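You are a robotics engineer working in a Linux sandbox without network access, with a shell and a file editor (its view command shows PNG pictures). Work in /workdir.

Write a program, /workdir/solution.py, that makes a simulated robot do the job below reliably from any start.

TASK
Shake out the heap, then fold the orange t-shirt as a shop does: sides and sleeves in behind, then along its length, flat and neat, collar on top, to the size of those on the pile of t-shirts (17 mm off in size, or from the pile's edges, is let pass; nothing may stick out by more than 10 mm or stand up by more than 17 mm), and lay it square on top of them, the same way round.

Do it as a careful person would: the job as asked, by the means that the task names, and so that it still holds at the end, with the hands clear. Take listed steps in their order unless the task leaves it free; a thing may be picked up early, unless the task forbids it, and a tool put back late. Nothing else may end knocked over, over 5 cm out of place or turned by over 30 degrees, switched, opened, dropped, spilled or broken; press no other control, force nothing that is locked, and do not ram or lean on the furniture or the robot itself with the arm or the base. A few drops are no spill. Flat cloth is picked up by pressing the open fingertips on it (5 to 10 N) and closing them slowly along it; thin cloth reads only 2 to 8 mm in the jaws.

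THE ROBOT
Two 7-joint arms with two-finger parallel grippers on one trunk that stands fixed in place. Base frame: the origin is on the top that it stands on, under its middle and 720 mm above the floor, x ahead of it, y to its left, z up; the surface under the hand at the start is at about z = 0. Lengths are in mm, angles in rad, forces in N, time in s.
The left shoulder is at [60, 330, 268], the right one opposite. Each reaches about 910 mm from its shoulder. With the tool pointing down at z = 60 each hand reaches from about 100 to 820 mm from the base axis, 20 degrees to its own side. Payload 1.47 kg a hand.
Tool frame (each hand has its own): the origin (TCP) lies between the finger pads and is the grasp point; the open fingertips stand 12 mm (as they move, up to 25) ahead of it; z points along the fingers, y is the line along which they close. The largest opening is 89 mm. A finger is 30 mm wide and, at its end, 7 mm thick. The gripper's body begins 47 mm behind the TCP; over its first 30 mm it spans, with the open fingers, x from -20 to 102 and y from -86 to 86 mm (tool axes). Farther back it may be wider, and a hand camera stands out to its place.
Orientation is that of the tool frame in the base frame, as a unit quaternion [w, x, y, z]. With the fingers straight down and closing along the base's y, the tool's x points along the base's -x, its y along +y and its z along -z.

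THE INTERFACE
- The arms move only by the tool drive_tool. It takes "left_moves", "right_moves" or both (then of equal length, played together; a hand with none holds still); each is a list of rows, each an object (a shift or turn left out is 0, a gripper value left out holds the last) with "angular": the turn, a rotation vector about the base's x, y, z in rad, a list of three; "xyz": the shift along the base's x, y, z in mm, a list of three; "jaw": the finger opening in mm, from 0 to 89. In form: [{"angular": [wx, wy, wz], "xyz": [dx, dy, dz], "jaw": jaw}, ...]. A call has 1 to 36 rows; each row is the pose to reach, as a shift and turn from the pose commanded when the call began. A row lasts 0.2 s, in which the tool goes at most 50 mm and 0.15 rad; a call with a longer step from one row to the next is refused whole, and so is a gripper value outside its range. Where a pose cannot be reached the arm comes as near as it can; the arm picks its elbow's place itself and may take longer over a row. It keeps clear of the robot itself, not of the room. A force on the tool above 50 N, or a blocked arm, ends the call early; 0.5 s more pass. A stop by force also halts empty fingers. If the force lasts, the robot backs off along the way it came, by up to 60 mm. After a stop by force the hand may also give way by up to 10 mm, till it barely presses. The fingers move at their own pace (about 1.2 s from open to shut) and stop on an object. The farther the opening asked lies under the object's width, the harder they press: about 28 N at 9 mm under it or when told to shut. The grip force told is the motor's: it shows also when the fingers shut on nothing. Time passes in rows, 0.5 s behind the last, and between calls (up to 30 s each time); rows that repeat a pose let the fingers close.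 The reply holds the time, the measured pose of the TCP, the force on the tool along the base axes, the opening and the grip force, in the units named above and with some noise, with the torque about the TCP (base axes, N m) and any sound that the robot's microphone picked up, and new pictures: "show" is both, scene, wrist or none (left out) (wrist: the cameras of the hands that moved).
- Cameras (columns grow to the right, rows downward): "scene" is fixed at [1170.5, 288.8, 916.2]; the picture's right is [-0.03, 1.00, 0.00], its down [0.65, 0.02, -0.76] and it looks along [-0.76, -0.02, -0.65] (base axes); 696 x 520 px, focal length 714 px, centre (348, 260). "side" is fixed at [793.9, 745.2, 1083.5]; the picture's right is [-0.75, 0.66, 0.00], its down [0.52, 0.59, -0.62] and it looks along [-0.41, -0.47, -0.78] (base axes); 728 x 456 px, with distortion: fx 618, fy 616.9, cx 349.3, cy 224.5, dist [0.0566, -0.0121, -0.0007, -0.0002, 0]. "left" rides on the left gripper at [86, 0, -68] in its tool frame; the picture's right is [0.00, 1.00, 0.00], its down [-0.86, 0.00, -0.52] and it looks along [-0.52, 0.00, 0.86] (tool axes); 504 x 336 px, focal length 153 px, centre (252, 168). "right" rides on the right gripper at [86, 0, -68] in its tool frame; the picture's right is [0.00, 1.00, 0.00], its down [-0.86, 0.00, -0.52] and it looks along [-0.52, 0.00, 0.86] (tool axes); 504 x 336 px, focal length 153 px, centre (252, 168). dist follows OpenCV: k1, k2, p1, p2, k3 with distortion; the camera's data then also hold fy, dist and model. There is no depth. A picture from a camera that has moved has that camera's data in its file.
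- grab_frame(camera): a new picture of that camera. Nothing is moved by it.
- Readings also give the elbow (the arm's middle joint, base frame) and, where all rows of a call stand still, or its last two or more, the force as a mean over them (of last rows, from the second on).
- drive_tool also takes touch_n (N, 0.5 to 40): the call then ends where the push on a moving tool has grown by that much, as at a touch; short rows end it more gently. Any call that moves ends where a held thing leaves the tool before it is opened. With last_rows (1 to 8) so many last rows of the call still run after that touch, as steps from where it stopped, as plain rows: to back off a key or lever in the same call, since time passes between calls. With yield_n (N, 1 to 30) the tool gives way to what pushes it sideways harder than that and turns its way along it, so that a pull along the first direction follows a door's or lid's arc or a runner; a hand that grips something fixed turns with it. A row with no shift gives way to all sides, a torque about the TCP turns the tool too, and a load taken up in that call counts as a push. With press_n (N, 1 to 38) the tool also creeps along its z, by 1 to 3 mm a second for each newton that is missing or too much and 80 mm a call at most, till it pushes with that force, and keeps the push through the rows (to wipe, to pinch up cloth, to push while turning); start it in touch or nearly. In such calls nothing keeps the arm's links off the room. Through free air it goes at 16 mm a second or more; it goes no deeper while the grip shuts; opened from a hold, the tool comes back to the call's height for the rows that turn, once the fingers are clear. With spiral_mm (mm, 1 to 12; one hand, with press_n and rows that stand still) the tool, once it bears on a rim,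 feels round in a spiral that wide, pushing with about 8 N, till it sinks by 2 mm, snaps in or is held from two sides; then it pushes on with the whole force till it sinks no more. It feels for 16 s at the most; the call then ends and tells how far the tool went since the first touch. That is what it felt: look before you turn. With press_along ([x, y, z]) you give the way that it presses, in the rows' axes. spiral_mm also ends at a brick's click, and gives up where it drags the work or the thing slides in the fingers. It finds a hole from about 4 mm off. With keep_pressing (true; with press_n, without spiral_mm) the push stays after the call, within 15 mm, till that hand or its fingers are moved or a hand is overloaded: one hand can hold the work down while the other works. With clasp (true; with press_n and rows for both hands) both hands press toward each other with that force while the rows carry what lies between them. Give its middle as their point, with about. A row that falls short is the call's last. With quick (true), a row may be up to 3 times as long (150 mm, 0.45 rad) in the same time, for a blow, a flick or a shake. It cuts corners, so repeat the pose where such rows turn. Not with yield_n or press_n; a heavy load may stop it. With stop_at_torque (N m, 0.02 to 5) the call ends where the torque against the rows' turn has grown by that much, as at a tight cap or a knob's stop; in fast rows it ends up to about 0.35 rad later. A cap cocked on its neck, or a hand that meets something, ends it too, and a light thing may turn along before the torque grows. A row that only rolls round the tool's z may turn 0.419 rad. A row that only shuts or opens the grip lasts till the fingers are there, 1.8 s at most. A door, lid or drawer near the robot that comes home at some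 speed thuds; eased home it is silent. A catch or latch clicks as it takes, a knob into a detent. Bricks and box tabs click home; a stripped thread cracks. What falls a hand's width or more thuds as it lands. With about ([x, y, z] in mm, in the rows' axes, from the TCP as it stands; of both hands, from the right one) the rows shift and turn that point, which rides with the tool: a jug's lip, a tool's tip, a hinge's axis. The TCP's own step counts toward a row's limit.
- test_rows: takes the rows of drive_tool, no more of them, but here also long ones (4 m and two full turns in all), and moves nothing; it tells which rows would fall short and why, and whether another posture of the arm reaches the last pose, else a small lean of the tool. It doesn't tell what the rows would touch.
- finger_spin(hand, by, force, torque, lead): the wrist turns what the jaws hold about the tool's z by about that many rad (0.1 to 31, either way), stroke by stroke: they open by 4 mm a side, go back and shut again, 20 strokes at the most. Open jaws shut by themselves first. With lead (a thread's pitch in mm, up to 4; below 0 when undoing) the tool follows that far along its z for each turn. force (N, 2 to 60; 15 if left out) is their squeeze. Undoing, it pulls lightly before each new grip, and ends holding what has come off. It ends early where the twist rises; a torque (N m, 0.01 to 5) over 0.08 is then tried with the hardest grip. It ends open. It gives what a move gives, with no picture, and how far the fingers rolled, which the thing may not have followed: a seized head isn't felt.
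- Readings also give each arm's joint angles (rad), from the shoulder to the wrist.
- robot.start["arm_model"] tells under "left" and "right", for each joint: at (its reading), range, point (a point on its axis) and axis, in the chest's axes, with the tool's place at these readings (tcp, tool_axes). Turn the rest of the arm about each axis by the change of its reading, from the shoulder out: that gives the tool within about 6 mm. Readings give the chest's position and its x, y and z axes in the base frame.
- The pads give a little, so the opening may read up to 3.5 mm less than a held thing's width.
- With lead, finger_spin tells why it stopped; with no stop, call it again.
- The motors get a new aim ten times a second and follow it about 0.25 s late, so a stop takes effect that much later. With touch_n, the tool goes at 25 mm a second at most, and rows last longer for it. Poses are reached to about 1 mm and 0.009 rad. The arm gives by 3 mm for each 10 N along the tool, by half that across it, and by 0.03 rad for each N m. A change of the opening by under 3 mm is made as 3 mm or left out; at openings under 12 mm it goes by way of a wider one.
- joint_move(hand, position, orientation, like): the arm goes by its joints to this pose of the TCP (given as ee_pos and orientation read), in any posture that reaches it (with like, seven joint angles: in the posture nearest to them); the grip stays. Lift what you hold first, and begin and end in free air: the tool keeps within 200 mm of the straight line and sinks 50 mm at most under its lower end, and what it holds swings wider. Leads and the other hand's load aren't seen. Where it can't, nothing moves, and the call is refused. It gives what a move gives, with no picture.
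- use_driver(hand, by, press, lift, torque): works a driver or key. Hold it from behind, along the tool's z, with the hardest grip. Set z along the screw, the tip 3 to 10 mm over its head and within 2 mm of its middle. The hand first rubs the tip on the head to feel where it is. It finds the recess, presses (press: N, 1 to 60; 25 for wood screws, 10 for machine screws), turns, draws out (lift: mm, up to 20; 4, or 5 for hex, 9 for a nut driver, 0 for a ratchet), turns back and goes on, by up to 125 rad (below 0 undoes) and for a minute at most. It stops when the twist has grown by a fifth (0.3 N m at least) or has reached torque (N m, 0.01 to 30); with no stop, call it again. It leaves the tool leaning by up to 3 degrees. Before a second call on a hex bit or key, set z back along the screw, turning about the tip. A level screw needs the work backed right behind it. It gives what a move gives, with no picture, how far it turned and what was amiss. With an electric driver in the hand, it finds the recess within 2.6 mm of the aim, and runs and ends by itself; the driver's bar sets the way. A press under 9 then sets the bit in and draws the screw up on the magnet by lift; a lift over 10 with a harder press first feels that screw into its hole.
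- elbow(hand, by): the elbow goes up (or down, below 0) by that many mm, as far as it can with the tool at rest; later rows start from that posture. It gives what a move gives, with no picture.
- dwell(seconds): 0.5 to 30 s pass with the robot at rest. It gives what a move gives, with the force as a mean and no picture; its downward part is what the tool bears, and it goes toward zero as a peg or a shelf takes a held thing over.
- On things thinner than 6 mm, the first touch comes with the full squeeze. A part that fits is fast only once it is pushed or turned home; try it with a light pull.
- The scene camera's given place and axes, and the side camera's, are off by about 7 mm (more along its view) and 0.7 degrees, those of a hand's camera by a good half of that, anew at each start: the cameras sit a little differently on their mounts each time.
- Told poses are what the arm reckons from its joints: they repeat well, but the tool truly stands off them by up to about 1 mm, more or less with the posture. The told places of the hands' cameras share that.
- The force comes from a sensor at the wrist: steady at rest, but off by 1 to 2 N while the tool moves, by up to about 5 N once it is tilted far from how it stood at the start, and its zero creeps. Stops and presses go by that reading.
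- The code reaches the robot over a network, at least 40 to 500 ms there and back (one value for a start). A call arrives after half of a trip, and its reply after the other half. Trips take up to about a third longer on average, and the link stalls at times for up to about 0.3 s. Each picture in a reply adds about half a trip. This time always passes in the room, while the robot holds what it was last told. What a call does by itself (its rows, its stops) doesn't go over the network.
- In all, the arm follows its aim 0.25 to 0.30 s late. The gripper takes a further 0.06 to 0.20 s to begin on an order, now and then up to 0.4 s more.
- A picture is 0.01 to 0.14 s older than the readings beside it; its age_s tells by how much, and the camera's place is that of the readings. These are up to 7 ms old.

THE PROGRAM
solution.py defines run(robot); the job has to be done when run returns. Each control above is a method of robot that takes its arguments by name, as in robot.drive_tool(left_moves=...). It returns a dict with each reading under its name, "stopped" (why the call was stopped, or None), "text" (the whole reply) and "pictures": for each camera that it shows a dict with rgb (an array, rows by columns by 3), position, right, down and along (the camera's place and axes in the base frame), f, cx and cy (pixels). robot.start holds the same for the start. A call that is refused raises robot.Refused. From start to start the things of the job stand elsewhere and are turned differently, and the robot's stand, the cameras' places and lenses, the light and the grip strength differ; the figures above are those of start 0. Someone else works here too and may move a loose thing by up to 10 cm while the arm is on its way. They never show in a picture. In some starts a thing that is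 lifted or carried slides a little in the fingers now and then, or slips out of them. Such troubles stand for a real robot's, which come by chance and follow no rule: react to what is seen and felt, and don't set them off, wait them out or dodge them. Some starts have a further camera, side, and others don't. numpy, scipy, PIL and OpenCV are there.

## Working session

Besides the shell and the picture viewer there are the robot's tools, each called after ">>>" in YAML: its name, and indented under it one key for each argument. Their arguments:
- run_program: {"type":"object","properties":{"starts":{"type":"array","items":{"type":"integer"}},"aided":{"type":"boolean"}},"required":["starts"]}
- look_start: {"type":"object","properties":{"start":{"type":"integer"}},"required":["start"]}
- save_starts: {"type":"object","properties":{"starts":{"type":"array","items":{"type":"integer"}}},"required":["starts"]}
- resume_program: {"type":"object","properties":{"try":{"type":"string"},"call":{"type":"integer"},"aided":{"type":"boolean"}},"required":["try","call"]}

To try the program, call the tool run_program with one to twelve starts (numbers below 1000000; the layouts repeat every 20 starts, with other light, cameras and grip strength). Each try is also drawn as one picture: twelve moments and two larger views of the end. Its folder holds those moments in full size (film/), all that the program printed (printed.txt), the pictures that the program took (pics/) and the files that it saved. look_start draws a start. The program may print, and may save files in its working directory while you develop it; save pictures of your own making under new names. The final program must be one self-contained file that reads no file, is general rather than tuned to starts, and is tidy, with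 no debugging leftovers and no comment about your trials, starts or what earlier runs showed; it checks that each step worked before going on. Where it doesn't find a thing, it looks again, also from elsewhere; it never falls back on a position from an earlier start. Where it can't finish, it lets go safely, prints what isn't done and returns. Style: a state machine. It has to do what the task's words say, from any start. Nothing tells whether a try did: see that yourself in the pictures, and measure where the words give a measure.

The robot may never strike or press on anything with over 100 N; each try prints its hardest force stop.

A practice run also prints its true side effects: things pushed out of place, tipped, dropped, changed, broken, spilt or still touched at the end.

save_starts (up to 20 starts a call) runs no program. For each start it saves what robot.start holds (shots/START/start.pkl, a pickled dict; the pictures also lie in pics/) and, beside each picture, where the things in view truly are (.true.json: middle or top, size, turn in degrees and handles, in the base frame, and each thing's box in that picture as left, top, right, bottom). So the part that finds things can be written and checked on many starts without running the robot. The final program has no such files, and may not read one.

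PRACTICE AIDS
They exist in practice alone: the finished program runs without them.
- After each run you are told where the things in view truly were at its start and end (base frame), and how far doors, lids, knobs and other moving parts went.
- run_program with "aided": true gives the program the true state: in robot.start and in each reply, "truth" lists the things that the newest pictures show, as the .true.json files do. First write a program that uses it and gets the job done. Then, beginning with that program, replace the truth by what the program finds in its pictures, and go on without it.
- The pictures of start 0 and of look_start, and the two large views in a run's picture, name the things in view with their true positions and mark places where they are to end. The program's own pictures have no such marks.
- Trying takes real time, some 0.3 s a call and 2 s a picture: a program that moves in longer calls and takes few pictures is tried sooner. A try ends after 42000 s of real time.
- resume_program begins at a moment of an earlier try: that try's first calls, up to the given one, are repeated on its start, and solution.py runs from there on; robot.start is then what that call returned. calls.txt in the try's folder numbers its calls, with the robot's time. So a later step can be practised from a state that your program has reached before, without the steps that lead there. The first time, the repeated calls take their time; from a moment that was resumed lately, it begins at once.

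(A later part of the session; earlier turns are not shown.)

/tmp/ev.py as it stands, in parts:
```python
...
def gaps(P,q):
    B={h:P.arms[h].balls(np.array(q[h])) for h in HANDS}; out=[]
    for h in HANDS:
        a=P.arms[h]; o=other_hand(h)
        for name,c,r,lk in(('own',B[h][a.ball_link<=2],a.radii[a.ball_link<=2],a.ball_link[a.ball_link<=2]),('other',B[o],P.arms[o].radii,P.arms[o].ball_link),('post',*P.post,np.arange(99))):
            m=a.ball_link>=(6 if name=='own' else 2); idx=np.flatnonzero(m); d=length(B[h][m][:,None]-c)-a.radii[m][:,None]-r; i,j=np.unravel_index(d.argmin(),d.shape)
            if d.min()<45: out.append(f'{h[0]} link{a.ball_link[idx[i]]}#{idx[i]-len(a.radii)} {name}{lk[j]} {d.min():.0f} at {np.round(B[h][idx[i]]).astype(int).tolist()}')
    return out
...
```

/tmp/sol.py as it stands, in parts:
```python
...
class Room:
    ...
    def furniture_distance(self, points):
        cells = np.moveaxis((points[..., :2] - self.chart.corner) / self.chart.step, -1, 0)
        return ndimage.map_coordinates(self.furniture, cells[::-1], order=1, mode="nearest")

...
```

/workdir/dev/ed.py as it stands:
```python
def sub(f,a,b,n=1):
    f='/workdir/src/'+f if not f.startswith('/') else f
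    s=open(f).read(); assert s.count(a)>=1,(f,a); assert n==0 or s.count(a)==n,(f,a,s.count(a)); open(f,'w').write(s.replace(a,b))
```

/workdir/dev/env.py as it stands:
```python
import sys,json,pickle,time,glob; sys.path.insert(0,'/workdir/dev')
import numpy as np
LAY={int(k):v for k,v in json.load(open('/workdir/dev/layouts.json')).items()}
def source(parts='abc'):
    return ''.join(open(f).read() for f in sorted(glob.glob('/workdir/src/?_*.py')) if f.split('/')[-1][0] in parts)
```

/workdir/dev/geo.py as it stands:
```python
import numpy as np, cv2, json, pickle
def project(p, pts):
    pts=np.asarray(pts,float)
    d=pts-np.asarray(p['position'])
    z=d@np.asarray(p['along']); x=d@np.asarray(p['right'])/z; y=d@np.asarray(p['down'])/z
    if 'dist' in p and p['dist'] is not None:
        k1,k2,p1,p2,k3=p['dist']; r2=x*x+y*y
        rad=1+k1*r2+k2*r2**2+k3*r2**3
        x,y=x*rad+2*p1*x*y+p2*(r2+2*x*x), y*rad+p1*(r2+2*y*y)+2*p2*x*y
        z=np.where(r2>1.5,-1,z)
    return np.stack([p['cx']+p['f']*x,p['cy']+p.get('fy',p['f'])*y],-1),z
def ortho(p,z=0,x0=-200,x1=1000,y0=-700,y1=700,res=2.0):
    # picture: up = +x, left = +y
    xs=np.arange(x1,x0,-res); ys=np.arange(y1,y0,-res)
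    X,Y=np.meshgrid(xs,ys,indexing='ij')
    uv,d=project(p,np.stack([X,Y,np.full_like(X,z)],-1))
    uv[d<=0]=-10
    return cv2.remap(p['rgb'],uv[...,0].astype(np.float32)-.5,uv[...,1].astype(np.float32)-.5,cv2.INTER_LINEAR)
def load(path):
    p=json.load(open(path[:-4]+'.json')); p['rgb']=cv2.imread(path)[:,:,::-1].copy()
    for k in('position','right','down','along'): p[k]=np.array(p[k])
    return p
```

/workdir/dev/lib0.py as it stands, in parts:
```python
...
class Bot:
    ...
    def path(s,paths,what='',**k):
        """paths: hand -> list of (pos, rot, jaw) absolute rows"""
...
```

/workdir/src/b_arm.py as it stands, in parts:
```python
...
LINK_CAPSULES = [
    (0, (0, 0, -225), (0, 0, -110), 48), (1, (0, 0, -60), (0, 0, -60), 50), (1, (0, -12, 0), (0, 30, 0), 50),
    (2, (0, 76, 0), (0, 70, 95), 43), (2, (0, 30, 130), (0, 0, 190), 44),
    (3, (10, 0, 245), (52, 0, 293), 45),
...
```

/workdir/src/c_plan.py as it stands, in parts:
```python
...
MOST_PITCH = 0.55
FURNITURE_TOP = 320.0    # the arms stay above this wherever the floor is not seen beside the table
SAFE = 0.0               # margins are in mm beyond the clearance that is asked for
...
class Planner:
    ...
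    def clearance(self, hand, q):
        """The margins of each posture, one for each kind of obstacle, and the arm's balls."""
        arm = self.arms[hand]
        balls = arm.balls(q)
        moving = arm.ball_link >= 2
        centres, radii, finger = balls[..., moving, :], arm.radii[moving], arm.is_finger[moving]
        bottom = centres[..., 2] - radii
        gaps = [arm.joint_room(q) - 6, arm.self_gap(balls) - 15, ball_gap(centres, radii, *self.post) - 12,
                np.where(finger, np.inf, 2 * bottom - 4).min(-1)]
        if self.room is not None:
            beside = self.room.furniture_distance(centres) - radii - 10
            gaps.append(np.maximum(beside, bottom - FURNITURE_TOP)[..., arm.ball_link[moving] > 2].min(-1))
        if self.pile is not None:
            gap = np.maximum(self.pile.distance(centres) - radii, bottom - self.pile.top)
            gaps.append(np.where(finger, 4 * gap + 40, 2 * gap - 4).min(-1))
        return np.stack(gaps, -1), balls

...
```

View /workdir/view/a.png

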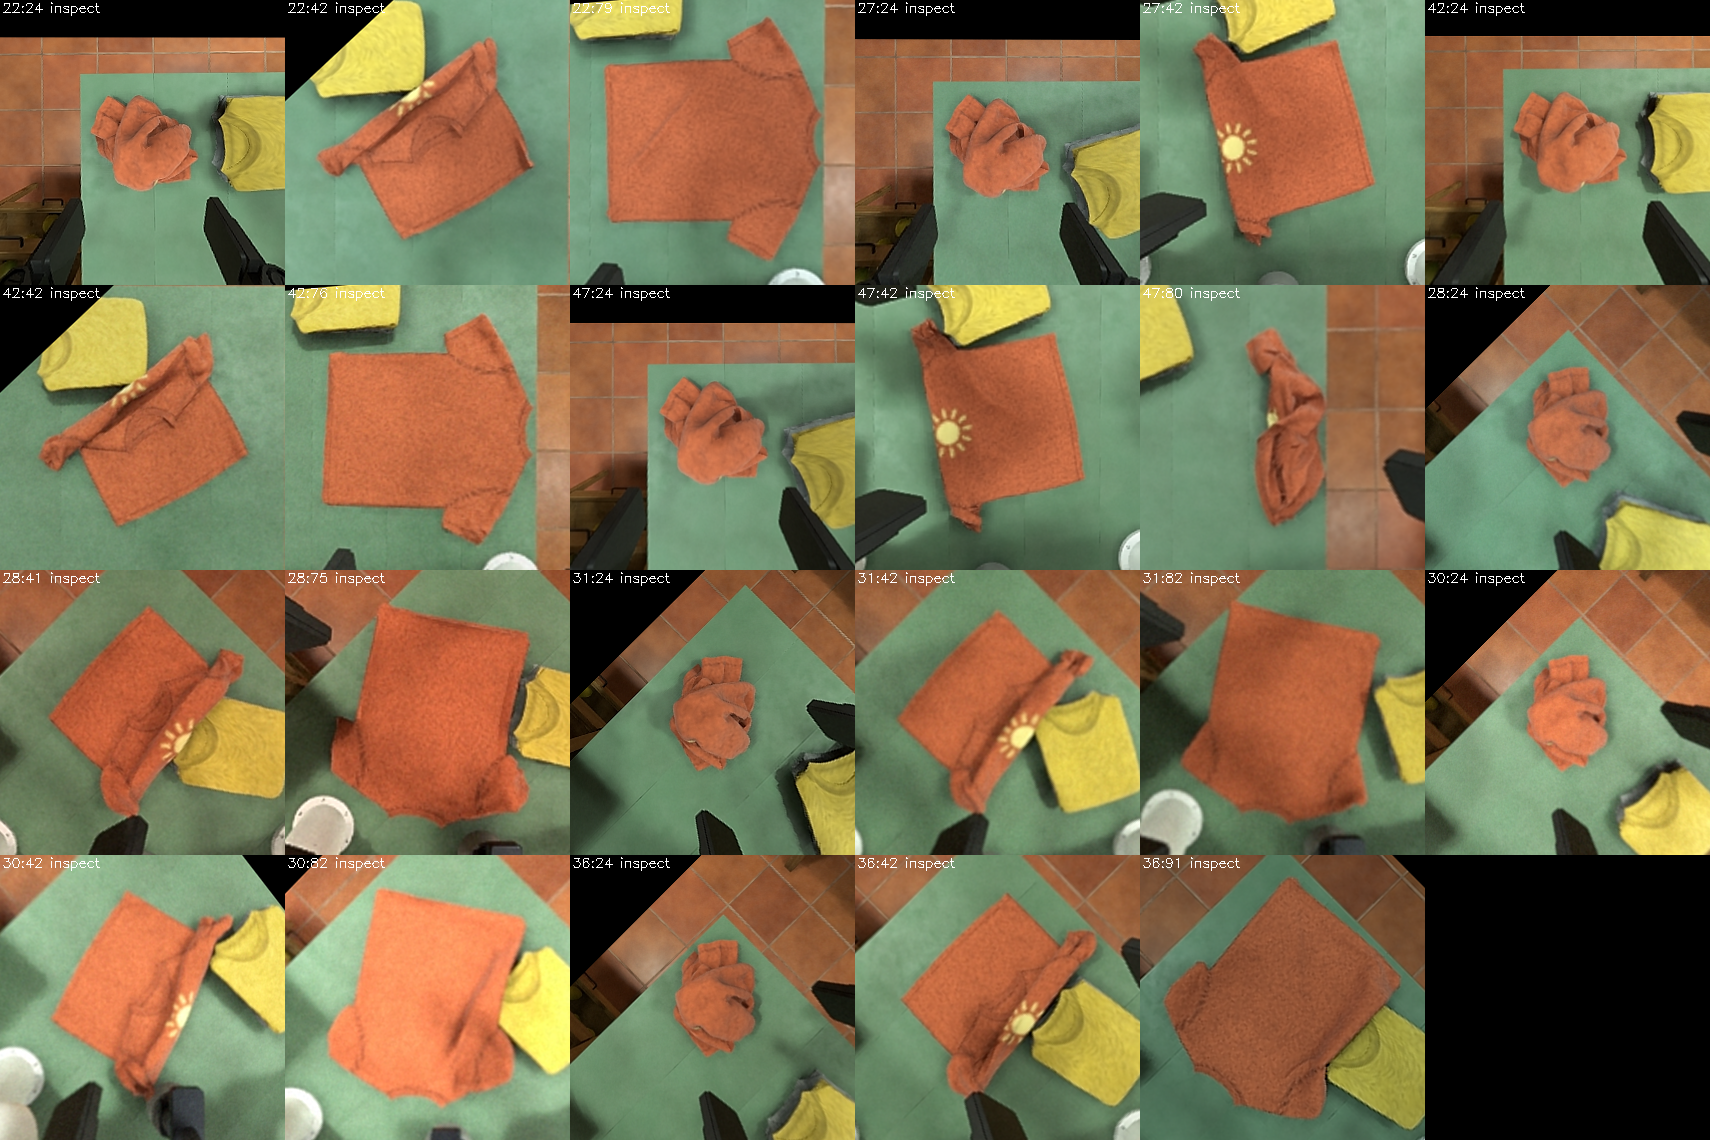

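View /workdir/start0/pics/000_scene.png

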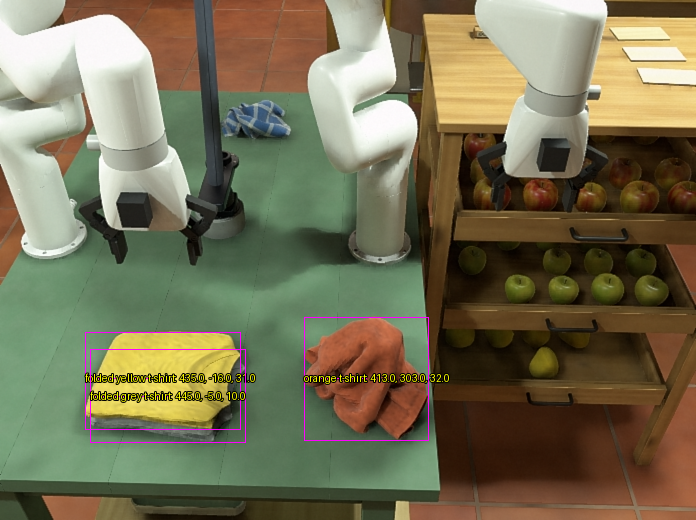

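```bash
cd /workdir; ls /tmp/*.py; COLS=7 python3 dev/strip.py view/a.png 520 2.1 2:9 runs/010_start22 runs/010_start42 runs/010_start28 runs/010_start31 runs/010_start30 runs/010_start36 runs/007_start2 runs/007_start7; grep -l test_rows runs/*/log.jsonl | head
```

```text
/tmp/a.py
/tmp/ev.py
/tmp/ev2.py
/tmp/ev3.py
/tmp/f.py
/tmp/l.py
/tmp/mem.py
/tmp/o.py
/tmp/p.py
/tmp/prof.py
/tmp/q.py
/tmp/r.py
/tmp/relax.py
/tmp/relax2.py
/tmp/relax3.py
/tmp/s.py
/tmp/sol.py
/tmp/t.py
/tmp/tri.py
/tmp/u.py
/tmp/v.py
/tmp/z.py
runs/006_start0/log.jsonl
runs/006_start1/log.jsonl
runs/006_start13/log.jsonl
runs/006_start14/log.jsonl
runs/006_start3/log.jsonl
runs/006_start4/log.jsonlTraceback (most recent call last):
  File "/workdir/dev/strip.py", line 28, in <module>
    for n,state,f,o,z in looks(d)[sel]:
                         ~~~~~^^^
  File "/workdir/dev/strip.py", line 18, in looks
    E,F=picfiles(d); out=[]; state=''
        ~~~~~~~~^^^
  File "/workdir/dev/strip.py", line 9, in picfiles
    E=[json.loads(l) for l in open(d+'/log.jsonl')]; calls=[e for e in E if e['call']!='say' and e['r'].get('pics')]
                              ~~~~^^^^^^^^^^^^^^^^
FileNotFoundError: [Errno 2] No such file or directory: 'runs/007_start7/log.jsonl'
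```

View /workdir/view/a.png

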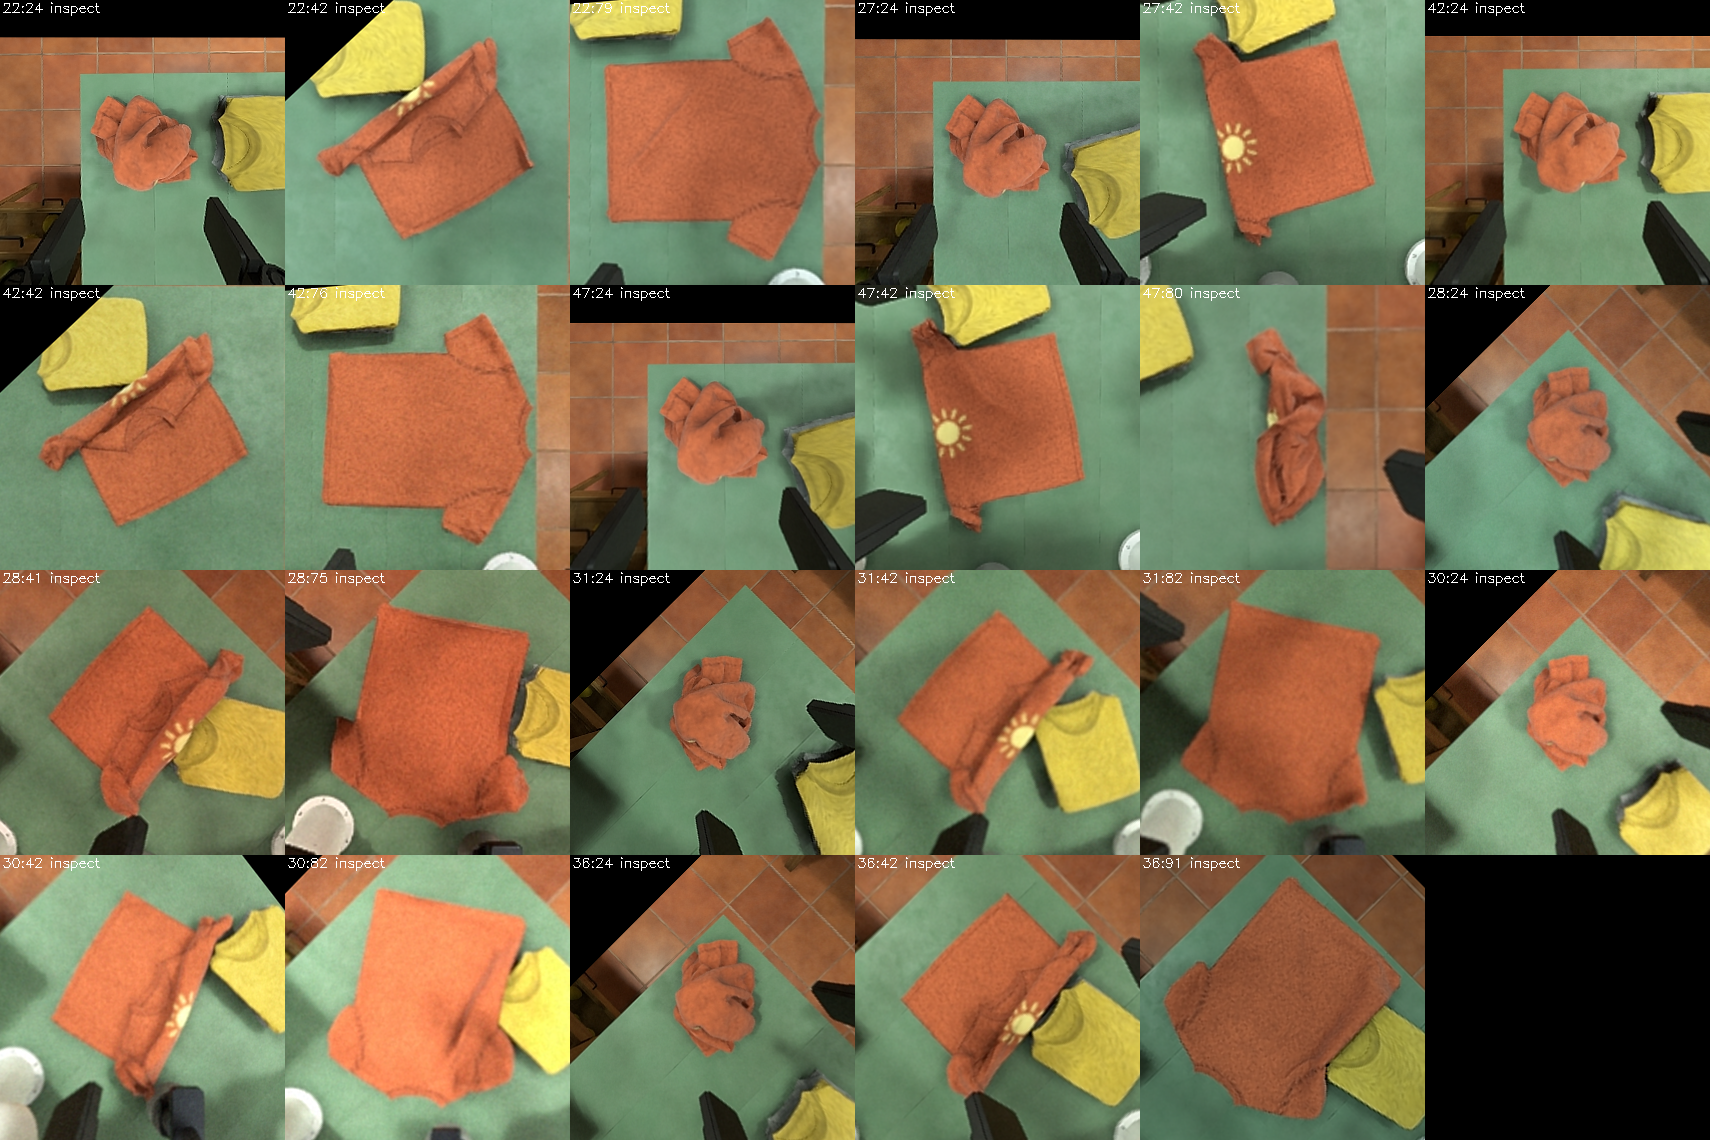

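```bash
cd /workdir; COLS=7 python3 dev/strip.py view/a.png 520 2.1 2:9 runs/010_start22 runs/010_start42 runs/010_start28 runs/010_start31 runs/010_start30 runs/010_start36 runs/007_start2; grep test_rows runs/006_start0/log.jsonl | head -2 | cut -c1-1500; cat /tmp/u.py dev/study.py
```

```text
{"n": 24, "call": "test_rows", "args": {"left_moves": [{"xyz": [600, 0, 0]}]}, "real": 112.1, "r": {"stopped": null, "text": "left hand would fall short: row 1 (row 1: the arm is stretched; short by 392.0 mm and 0.0 rad; no clear posture reaches the last pose from here)", "left hand would fall short": "row 1 (row 1: the arm is stretched; short by 392.0 mm and 0.0 rad; no clear posture reaches the last pose from here)", "truth": [{"name": "orange t-shirt", "centre": [413.0, 303.0, 32.0], "corners": [[316.0, 229.0, 3.0], [365.0, 201.0, 4.0], [530.0, 354.0, 9.0], [455.0, 403.0, 2.0]], "top_z": 111.0, "own_corners": [[420.0, 224.0, 1.0], [410.0, 296.0, 1.0], [511.0, 355.0, 1.0], [338.0, 246.0, 1.0]], "lies_open": 0.2, "neck": [434.0, 387.0, 5.0]}, {"name": "folded yellow t-shirt", "centre": [435.0, -16.0, 31.0], "size": [189.0, 229.0, 21.0], "yaw": -2.0, "tilt": 0, "foot_top_z": [21.0, 42.0]}, {"name": "folded grey t-shirt", "centre": [445.0, -5.0, 10.0], "size": [189.0, 229.0, 21.0], "yaw": -5.0, "tilt": 0, "foot_top_z": [-2.0, 22.0]}], "pics": []}}
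{"n": 25, "call": "test_rows", "args": {"left_moves": [{"xyz": [0, -250, 100]}]}, "real": 112.8, "r": {"stopped": null, "text": "left hand would fall short: row 1 (row 1: the arm would meet the other arm; short by 39.0 mm and 0.0 rad; no clear posture reaches the last pose from here; it does with the tool turned by [-0.244, -0.471, 0.0] rad about the base axes)", "left hand would fall short": "row 1 (row 1: the arm would meet the other arm; short by 39.0 mm and 0.0 rad; no clear posture reaches the last pose from here; it does with the tool turned by [-0.244, -0.471, 0.0] rad about the base axes)", "truth": [{"name": "orange t-shirt", "centre": [413.0, 303.0, 32.0], "corners": [[316.0, 229.0, 3.0], [365.0, 201.0, 4.0], [530.0, 354.0, 9.0], [455.0, 403.0, 2.0]], "top_z": 111.0, "own_corners": [[420.0, 224.0, 1.0], [410.0, 296.0, 1.0], [511.0, 355.0, 1.0], [338.0, 246.0, 1.0]], "lies_open": 0.2, "neck": [434.0, 387.0, 5.0]}, {"name": "folded yellow t-shirt", "centre": [435.0, -16.0, 31.0], "size": [189.0, 229.0, 21.0], "yaw": -2.0, "tilt": 0, "foot_top_z": [21.0, 42.0]}, {"name": "folded grey t-shirt", "centre": [445.0, -5.0, 10.0], "size": [189.0, 229.0, 21.0], "yaw": -5.0, "tilt": 0, "foot_top_z": [-2.0, 22.0]}], "pics": []}}
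exec(open('/workdir/dev/plot.py').read())
def why(P,plan):
    out=[]; B={h:P.arms[h].balls(q) for h,q in plan.starts.items()}; K=np.array(list(plan.keys.values())); c=np.maximum(steps_between(K),1)
    for h,k in plan.keys.items():
        m,_,b=P.rate(h,k[None],c); B[h]=b[0]; m=m[0]; at=np.interp(np.arange(len(m)),np.concatenate([[0],np.cumsum(c)]),np.arange(len(c)+1))
        for j,n in enumerate('joint self post table room pile miss'.split()):
            if m[:,j].min()<4: out.append(f'{h[0]}:{n} {m[:,j].min():.0f}@{at[m[:,j].argmin()]:.1f}')
    v=P.between_arms(B)
    if v.min()<4: out.append(f'arms {v.min():.0f}@{at[v.argmin()]:.1f}')
    return f"{plan.margin:.0f}/{plan.cost:.0f} {''.join(h[0] for h in plan.keys)} "+' '.join(out)
PL={1:(567,-98,141),8:(563,-84,144),5:(589,7,174),6:(480,29,168),17:(533,-84,144),4:(495,74,168),13:(464,-43,126),2:(332,159,276),0:(604,233,186)}
if __name__=='__main__':
  for s in map(int,sys.argv[1:]):
    P=setup(s); F=Frame(np.array(PL[s][:2],float),np.radians(PL[s][2])); size=np.array([228.,183]); print('==',s,'pile',np.round(P.pile.origin),round(np.degrees(P.pile.angle)))
    def show(name,jobs,**k):
        t=time.time(); p0,_=P.best_plan(jobs,tries=0,**k); p,n=P.best_plan(jobs,**k); print('  ',name,'raw',round(p0.margin),'eased',why(P,p),f'job{n} {time.time()-t:.1f}s')
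    for side in SIDES: show(f'side{side}',[[flap_track(F,np.array([a,side*b]),side*91.5) for a,b in((34,159),(315,228))]])
    for D in (0,100,200):
        show(f'half{D}',[hem_over_tracks(F,[[0.,71],[0.,-71]],440,D)])
        packet = Box(F.world([440 - D - size[0] / 2, 0]), F.angle, size)
        show('   open',stack_jobs(packet,P.pile,[[100,66],[100,-66]],np.pi),orders=[HANDS])
        show('   fold',stack_jobs(packet,P.pile,[[-114,66],[-114,-66]],0.),orders=[HANDS])
import sys; sys.path.insert(0,'dev')
from env import *; exec(source('abc'))
class Room:
    def __init__(s,l):
        s.F=Frame(np.array(l['corner']),l['ang'])
        s.table=Box(s.F.world([-800,-400]),l['ang'],np.array([1600,800.]))
        s.rack=Box(s.F.world([-520-400,400]),l['ang'],np.array([800,800.]))
    def furniture_distance(s,p): return s.rack.distance(p)
W,L,FW=318,440,189
def world(o,ang,a,b): return o+np.asarray(a)[...,None]*direction(ang)+np.asarray(b)[...,None]*left_of(direction(ang))
def lay(o,ang):
    return [track(key(world(o,ang,L+15,s*145),L,ang,free=1),key(world(o,ang,15,s*145),3,ang,free=1)) for s in(1,-1)]
def side(o,ang,s):
    out=[]
    for a,b in((20,148),(365,205)):
        h=b-94
        out.append(track(key(world(o,ang,a,s*b),60,ang+np.pi/2),key(world(o,ang,a,s*b),3,ang+np.pi/2),key(world(o,ang,a,s*94),h*.8,ang+np.pi/2),key(world(o,ang,a,s*(94-h)),10,ang+np.pi/2)))
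    return out
def half(o,ang,D):
    return [track(key(world(o,ang,12,s*70),3,ang),key(world(o,ang,12-D,s*70),15,ang),key(world(o,ang,L/2-D,s*70),190,ang,free=1),key(world(o,ang,L-25-D,s*70),20,ang,free=1)) for s in(1,-1)]
def packet(o,ang,D,pile):
    t=wrap(pile.angle-(ang+np.pi)); e=ang+t
    return [track(key(world(o,ang,L-20-D,s*70),3,ang),key(world(o,ang,L/2-D,s*70),230,ang,free=1),key(pile.world([-115,-s*70]),290,e,free=1),key(pile.world([100,-s*70]),50,e,free=1)) for s in(1,-1)]
def cloth_cost(o,ang,room,pile):
    def pts(A,B): 
        a,b=np.meshgrid(A,B); return world(o[:,None],ang[:,None],a.ravel(),b.ravel())
    def robot(p): return np.minimum(np.minimum(length(p-[60,330]),length(p-[60,-330]))-66,length(p-[5,0])-50)
    strip=pts(np.linspace(0,L,16),[-94,-30,30,94]); flap=pts(np.linspace(0,L-20,16),[-159,159]); sl=pts([300,360,420],[-225,225]); gr=np.concatenate([pts([20],[-148,148]),pts([365],[-200,200])],1)
    m=lambda x:np.maximum(x,0).max(1)
    hard=m(5-pile.distance(strip))+m(room.table.distance(strip)+10)+m(5-robot(np.concatenate([strip,flap,gr],1)))+m(room.table.distance(gr)+8)+m(25-pile.distance(gr))
    soft=.25*m(-pile.distance(flap))+.25*m(room.table.distance(flap))+.15*m(-pile.distance(sl))+.15*m(room.table.distance(sl))+.2*m(-robot(sl))
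    return hard,soft

def why(P,plan):
    out=[]; B={}
    for h,q,f in zip(plan.hands,plan.postures,plan.turns):
        arm=P.arms[h]; b=arm.balls(q); B[h]=b; mv=arm.ball_link>=2; c,r,fi=b[:,mv],arm.radii[mv],arm.is_finger[mv]; bot=c[...,2]-r
        g=dict(joint=arm.joint_room(q)-6,self=arm.self_gap(b)-15,post=ball_gap(c,r,*P.post)-12,room=np.maximum(P.room.furniture_distance(c)-r-10,bot-FURNITURE_TOP)[:,arm.ball_link[mv]>2].min(-1))
        gap=np.maximum(P.pile.distance(c)-r,bot-P.pile.top); g['pile']=np.where(fi,4*gap+40,2*gap-4).min(-1); g['table']=np.where(fi,np.inf,2*bot-4).min(-1)
        for k,v in g.items():
            if v.min()<10: i=v.argmin(); out.append(f"{h[0]}{int(f)} {k} {v.min():.0f}@{i}/{len(v)} p{np.round(arm.pose(q[i:i+1])[0][0]).tolist()} q{np.round(q[i],1).tolist()}".replace('.0,',',').replace(', ',','))
    for h in HANDS: B.setdefault(h,P.arms[h].balls(plan.starts[h]))
    v=P.between_arms(B)
    if v.min()<10: out.append(f'arms {v.min():.0f}@{v.argmin()}/{len(v)}')
    return f'{plan.margin:.0f} {[h[0]+str(int(f)) for h,f in zip(plan.hands,plan.turns)]} '+' ; '.join(out)
def setup(s):
    l=LAY[s]; d=pickle.load(open(f'shots/{s}/start.pkl','rb')); P=Planner(d); P.room=Room(l)
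    c=(np.array(l['pile'])*.5+np.array(l['grey'])*.5); P.pile=Box(c,np.radians(l['pyaw']+90),np.array([235.,202]),42); return P
```

View /workdir/view/a.png

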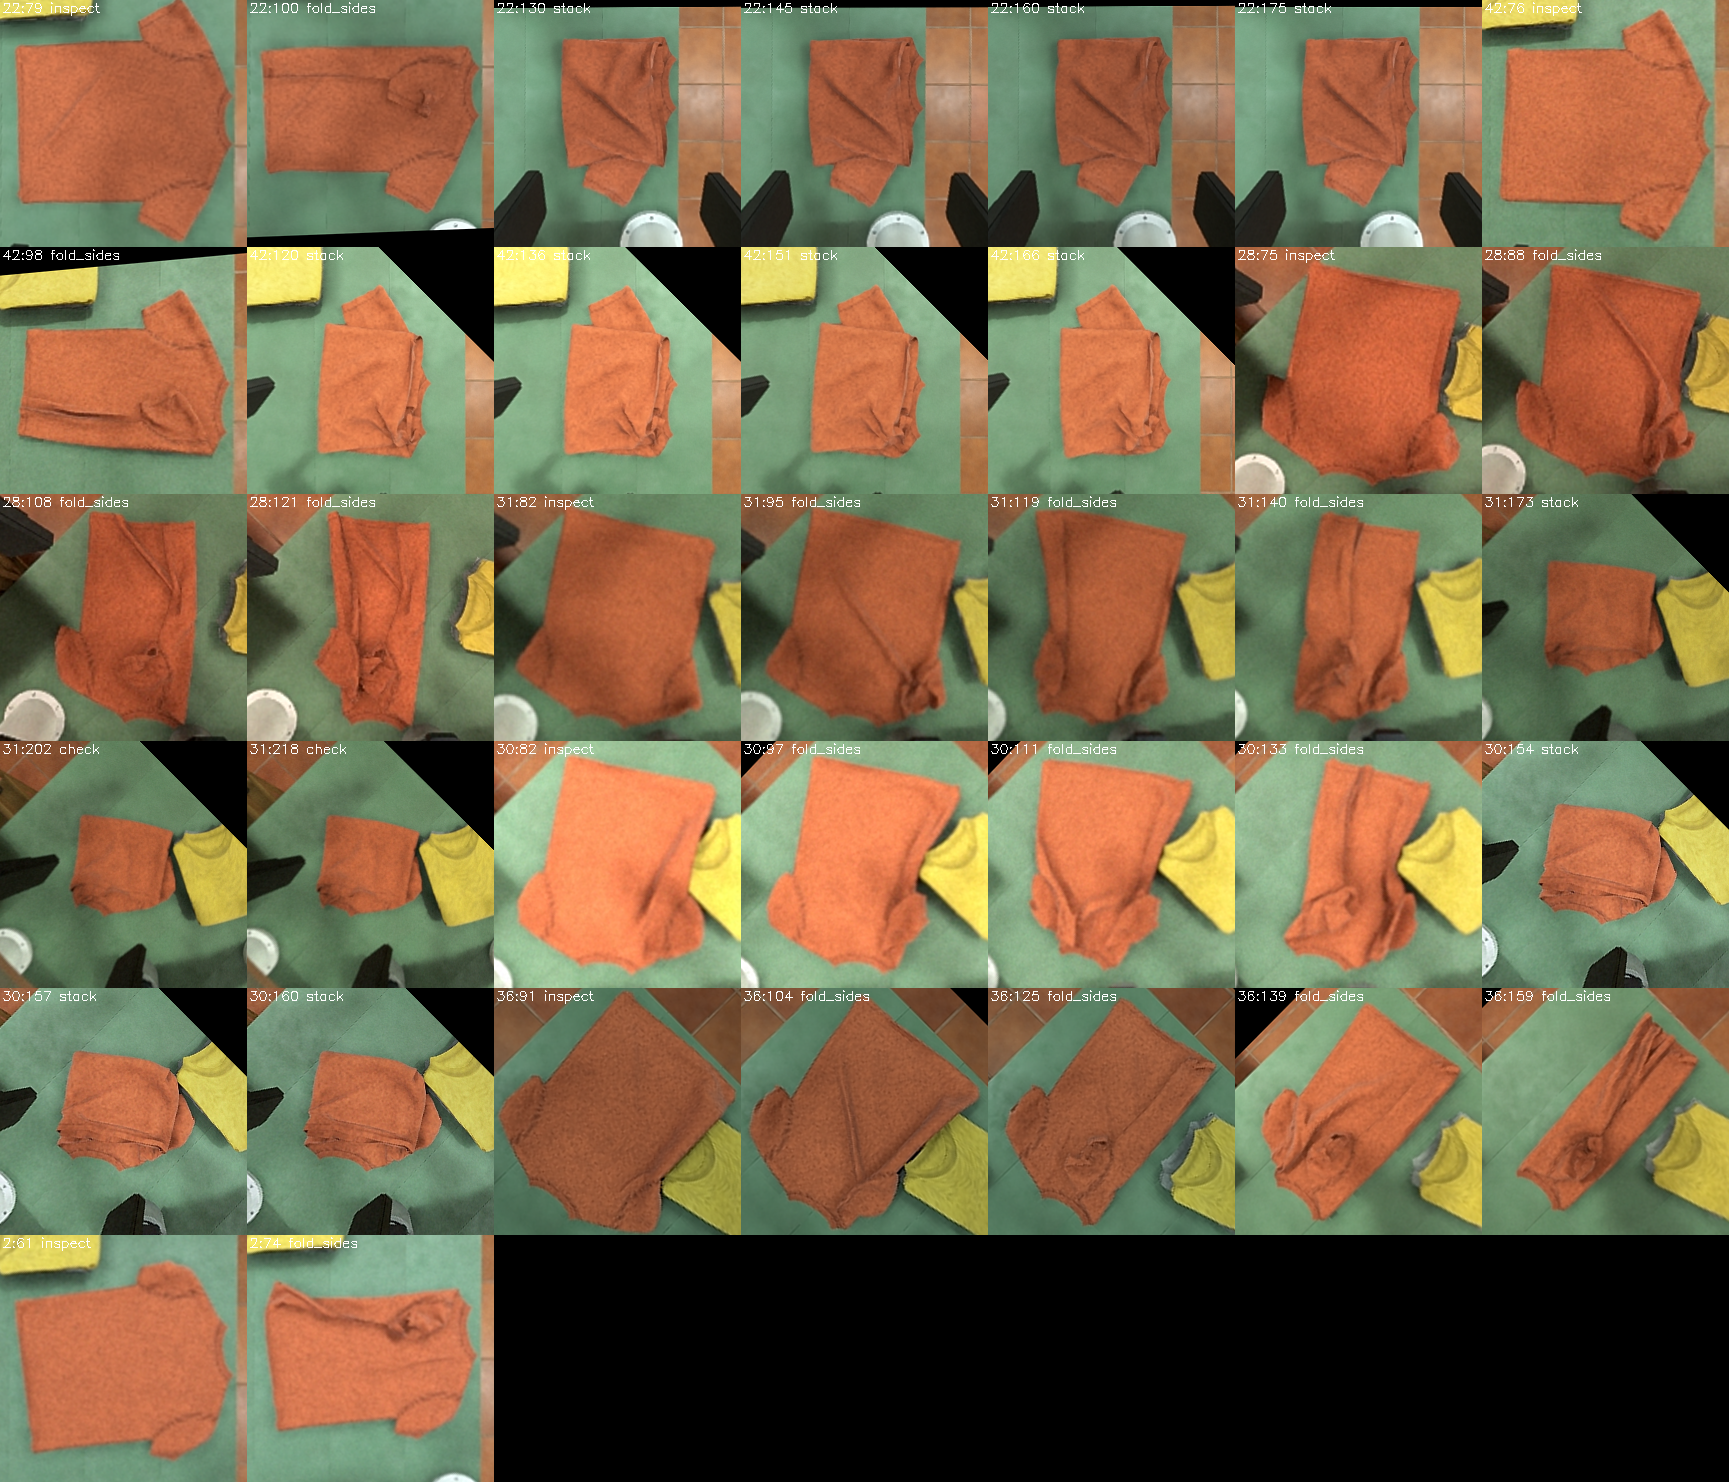

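```bash
cd /workdir; cp -r src src_x2; cat dev/plot.py dev/env.py; cat /tmp/ev.py | head -50; python3 - <<'E'
import sys; sys.path.insert(0,'dev')
from ed import sub
sub('b_arm.py','(0, (0, 0, -225), (0, 0, -110), 48), (1, (0, 0, -60), (0, 0, -60), 50), (1, (0, -12, 0), (0, 30, 0), 50),','(0, (0, 0, -225), (0, 0, -110), 72), (1, (0, 0, -60), (0, 0, -60), 62), (1, (0, -12, 0), (0, 30, 0), 62),')
sub('b_arm.py','(2, (0, 76, 0), (0, 70, 95), 43), (2, (0, 30, 130), (0, 0, 190), 44),','(2, (0, 76, 0), (0, 70, 95), 60), (2, (0, 30, 130), (0, 0, 190), 60),')
sub('c_plan.py','FURNITURE_TOP = 320.0 ','FURNITURE_TOP = 325.0 ')
sub('c_plan.py','''            beside = self.room.furniture_distance(centres) - radii - 10
            gaps.append(np.maximum(beside, bottom - FURNITURE_TOP)[..., arm.ball_link[moving] > 2].min(-1))''','''            beside, above = self.room.furniture_distance(centres), centres[..., 2] - FURNITURE_TOP
            gap = np.hypot(np.maximum(beside, 0), np.maximum(above, 0)) + np.minimum(np.maximum(beside, above), 0)
            gaps.append((gap - radii - np.where(arm.ball_link[moving] > 2, 10, -15)).min(-1))''')
E
time python3 /tmp/u.py 1 2 0
```

```text
import sys; sys.path.insert(0,'/workdir/dev')
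exec(open('/workdir/dev/study.py').read()); R0=Room; exec(source('defg')); Room=R0
_setup=setup
def setup(s):
    P=_setup(s); l=LAY[s]; P.room.table=Box(P.room.F.world([-600,-400]),l['ang'],np.array([1200,800.]))
    P.room.rack=Box(P.room.F.world([-531-400+25,357]),l['ang'],np.array([800,714.])); return P
SH=np.array([[0,159],[265,159],[265,180],[315,233],[390,160],[440,52],[412,0]]); SH=np.vstack([SH,SH[-2::-1]*[1,-1]])
def draw(P,frames=(),pts=(),k=.36,title=''):
    px=lambda p:np.round(np.stack([(620-np.asarray(p)[...,1])*k,(880-np.asarray(p)[...,0])*k],-1)).astype('i4')
    im=np.full((int(1130*k),int(1240*k),3),255,'u1')
    cv2.fillPoly(im,[px(P.room.table.corners())],(170,220,170)); cv2.fillPoly(im,[px(P.room.rack.corners())],(120,150,190)); cv2.fillPoly(im,[px(P.pile.corners())],(60,220,240))
    cv2.arrowedLine(im,tuple(map(int,px(P.pile.origin))),tuple(map(int,px(P.pile.world([90,0])))),(0,0,0),1)
    for c,r in(((60,330),63),((60,-330),63),((0,0),46),((-48,0),26)): cv2.circle(im,tuple(map(int,px(c))),int(r*k),(60,60,60),-1)
    for c in((60,330),(60,-330)): cv2.circle(im,tuple(map(int,px(c))),int(700*k),(150,150,150),1)
    for F,col in zip(frames,[(0,60,220),(200,0,0),(160,0,160),(0,120,0)]*9):
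        cv2.polylines(im,[px(F.world(SH))],True,col,1,cv2.LINE_AA)
    for p in pts: cv2.circle(im,tuple(map(int,px(p))),2,(0,0,0),-1)
    cv2.putText(im,title,(3,14),0,.5,(0,0,0),1); return im
def sheet(ims,out,n=4):
    ims=list(ims)
    while len(ims)%n: ims.append(ims[0]*0+255)
    cv2.imwrite(out,np.vstack([np.hstack(ims[i:i+n]) for i in range(0,len(ims),n)]))
import sys,json,pickle,time,glob; sys.path.insert(0,'/workdir/dev')
import numpy as np
LAY={int(k):v for k,v in json.load(open('/workdir/dev/layouts.json')).items()}
def source(parts='abc'):
    return ''.join(open(f).read() for f in sorted(glob.glob('/workdir/src/?_*.py')) if f.split('/')[-1][0] in parts)
exec(open('/workdir/dev/plot.py').read())
import re
def gaps(P,q):
    B={h:P.arms[h].balls(np.array(q[h])) for h in HANDS}; out=[]
    for h in HANDS:
        a=P.arms[h]; o=other_hand(h)
        for name,c,r,lk in(('own',B[h][a.ball_link<=2],a.radii[a.ball_link<=2],a.ball_link[a.ball_link<=2]),('other',B[o],P.arms[o].radii,P.arms[o].ball_link),('post',*P.post,np.arange(99))):
            m=a.ball_link>=(6 if name=='own' else 2); idx=np.flatnonzero(m); d=length(B[h][m][:,None]-c)-a.radii[m][:,None]-r; i,j=np.unravel_index(d.argmin(),d.shape)
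            if d.min()<45: out.append(f'{h[0]} link{a.ball_link[idx[i]]}#{idx[i]-len(a.radii)} {name}{lk[j]} {d.min():.0f} at {np.round(B[h][idx[i]]).astype(int).tolist()}')
    return out
for f in sorted(glob.glob('runs/0*/log.jsonl')):
    s=int(re.search(r'start(\d+)',f).group(1)); P=None; seen=set()
    for l in open(f):
        e=json.loads(l)
        if e['call'] in('say','test_rows'): continue
        r=e['r']; msg=[k+':'+str(v) for k,v in r.items() if 'out of reach' in k]+([r['stopped']] if 'blocked' in (r.get('stopped') or '') else [])
        if msg and 'left_joint angles' in r and msg[0][:60] not in seen:
            seen.add(msg[0][:60]); P=P or setup(s%20)
            print(f[5:-10],e['n'],msg[0].replace('approached as far as the arm can','').replace('the commanded pose is now the measured one','')[:150]); print('     ',gaps(P,{h:r[h+'_joint angles'] for h in HANDS}))
== 1 pile [ 275. -136.] 33
   side1 raw -32 eased 5/2 rl l:miss -97@4.5 job0 3.6s
   side-1 raw -36 eased 14/1 rl  job0 4.7s
   half0 raw 4 eased 8/1 rl  job0 1.7s
      open raw -50 eased 14/2 lr  job1 3.8s
      fold raw -49 eased 5/4 lr  job1 7.5s
   half100 raw -341 eased 14/1 rl  job0 2.3s
      open raw -50 eased 4/3 lr  job1 9.8s
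      fold raw -49 eased 10/2 lr  job1 4.8s
   half200 raw -1179 eased -1/5 rl  job0 5.9s
      open raw -49 eased 13/5 lr  job1 2.8s
      fold raw -2 eased 12/2 lr  job1 2.8s
== 2 pile [667.  21.] 92
   side1 raw 5 eased 5/1 lr  job0 0.4s
   side-1 raw 11 eased 11/1 lr  job0 0.4s
   half0 raw 11 eased 11/1 rl  job0 0.5s
      open raw -45 eased 12/2 lr  job1 2.5s
      fold raw -12 eased 11/1 lr  job1 3.0s
   half100 raw 16 eased 16/1 lr  job0 0.4s
      open raw -36 eased 8/3 lr  job0 2.6s
      fold raw -42 eased 12/2 lr  job0 1.8s
   half200 raw -4 eased 13/1 lr  job0 2.0s
      open raw -45 eased 13/2 lr  job1 2.3s
      fold raw -13 eased 11/3 lr  job1 4.1s
== 0 pile [440. -10.] 88
   side1 raw 3 eased 13/1 lr  job0 1.8s
   side-1 raw -423 eased -67/4 lr r:joint -418@8.0 r:table -96@8.0 r:room -24@1.0 r:miss -70@2.0 arms -45@2.0 job0 5.3s
   half0 raw -8 eased 13/2 rl  job0 2.0s
      open raw -57 eased -18/3 lr l:joint -1@1.0 l:self -21@3.0 l:room -18@10.0 l:miss -133@6.5 arms -8@3.3 job1 7.8s
      fold raw 0 eased 7/2 lr  job1 1.9s
   half100 raw -101 eased 13/1 rl  job0 4.0s
      open raw -17 eased 5/4 lr  job1 7.3s
      fold raw 0 eased 5/2 lr  job1 7.7s
   half200 raw -1088 eased 9/7 rl  job0 4.8s
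      open raw -74 eased -0/3 lr l:miss 2@3.3 r:pile -0@3.0 arms 4@9.0 job1 7.2s
      fold raw 0 eased 12/2 lr  job1 1.3s
real	2m2.037s
user	2m24.980s
sys	0m1.189s
```

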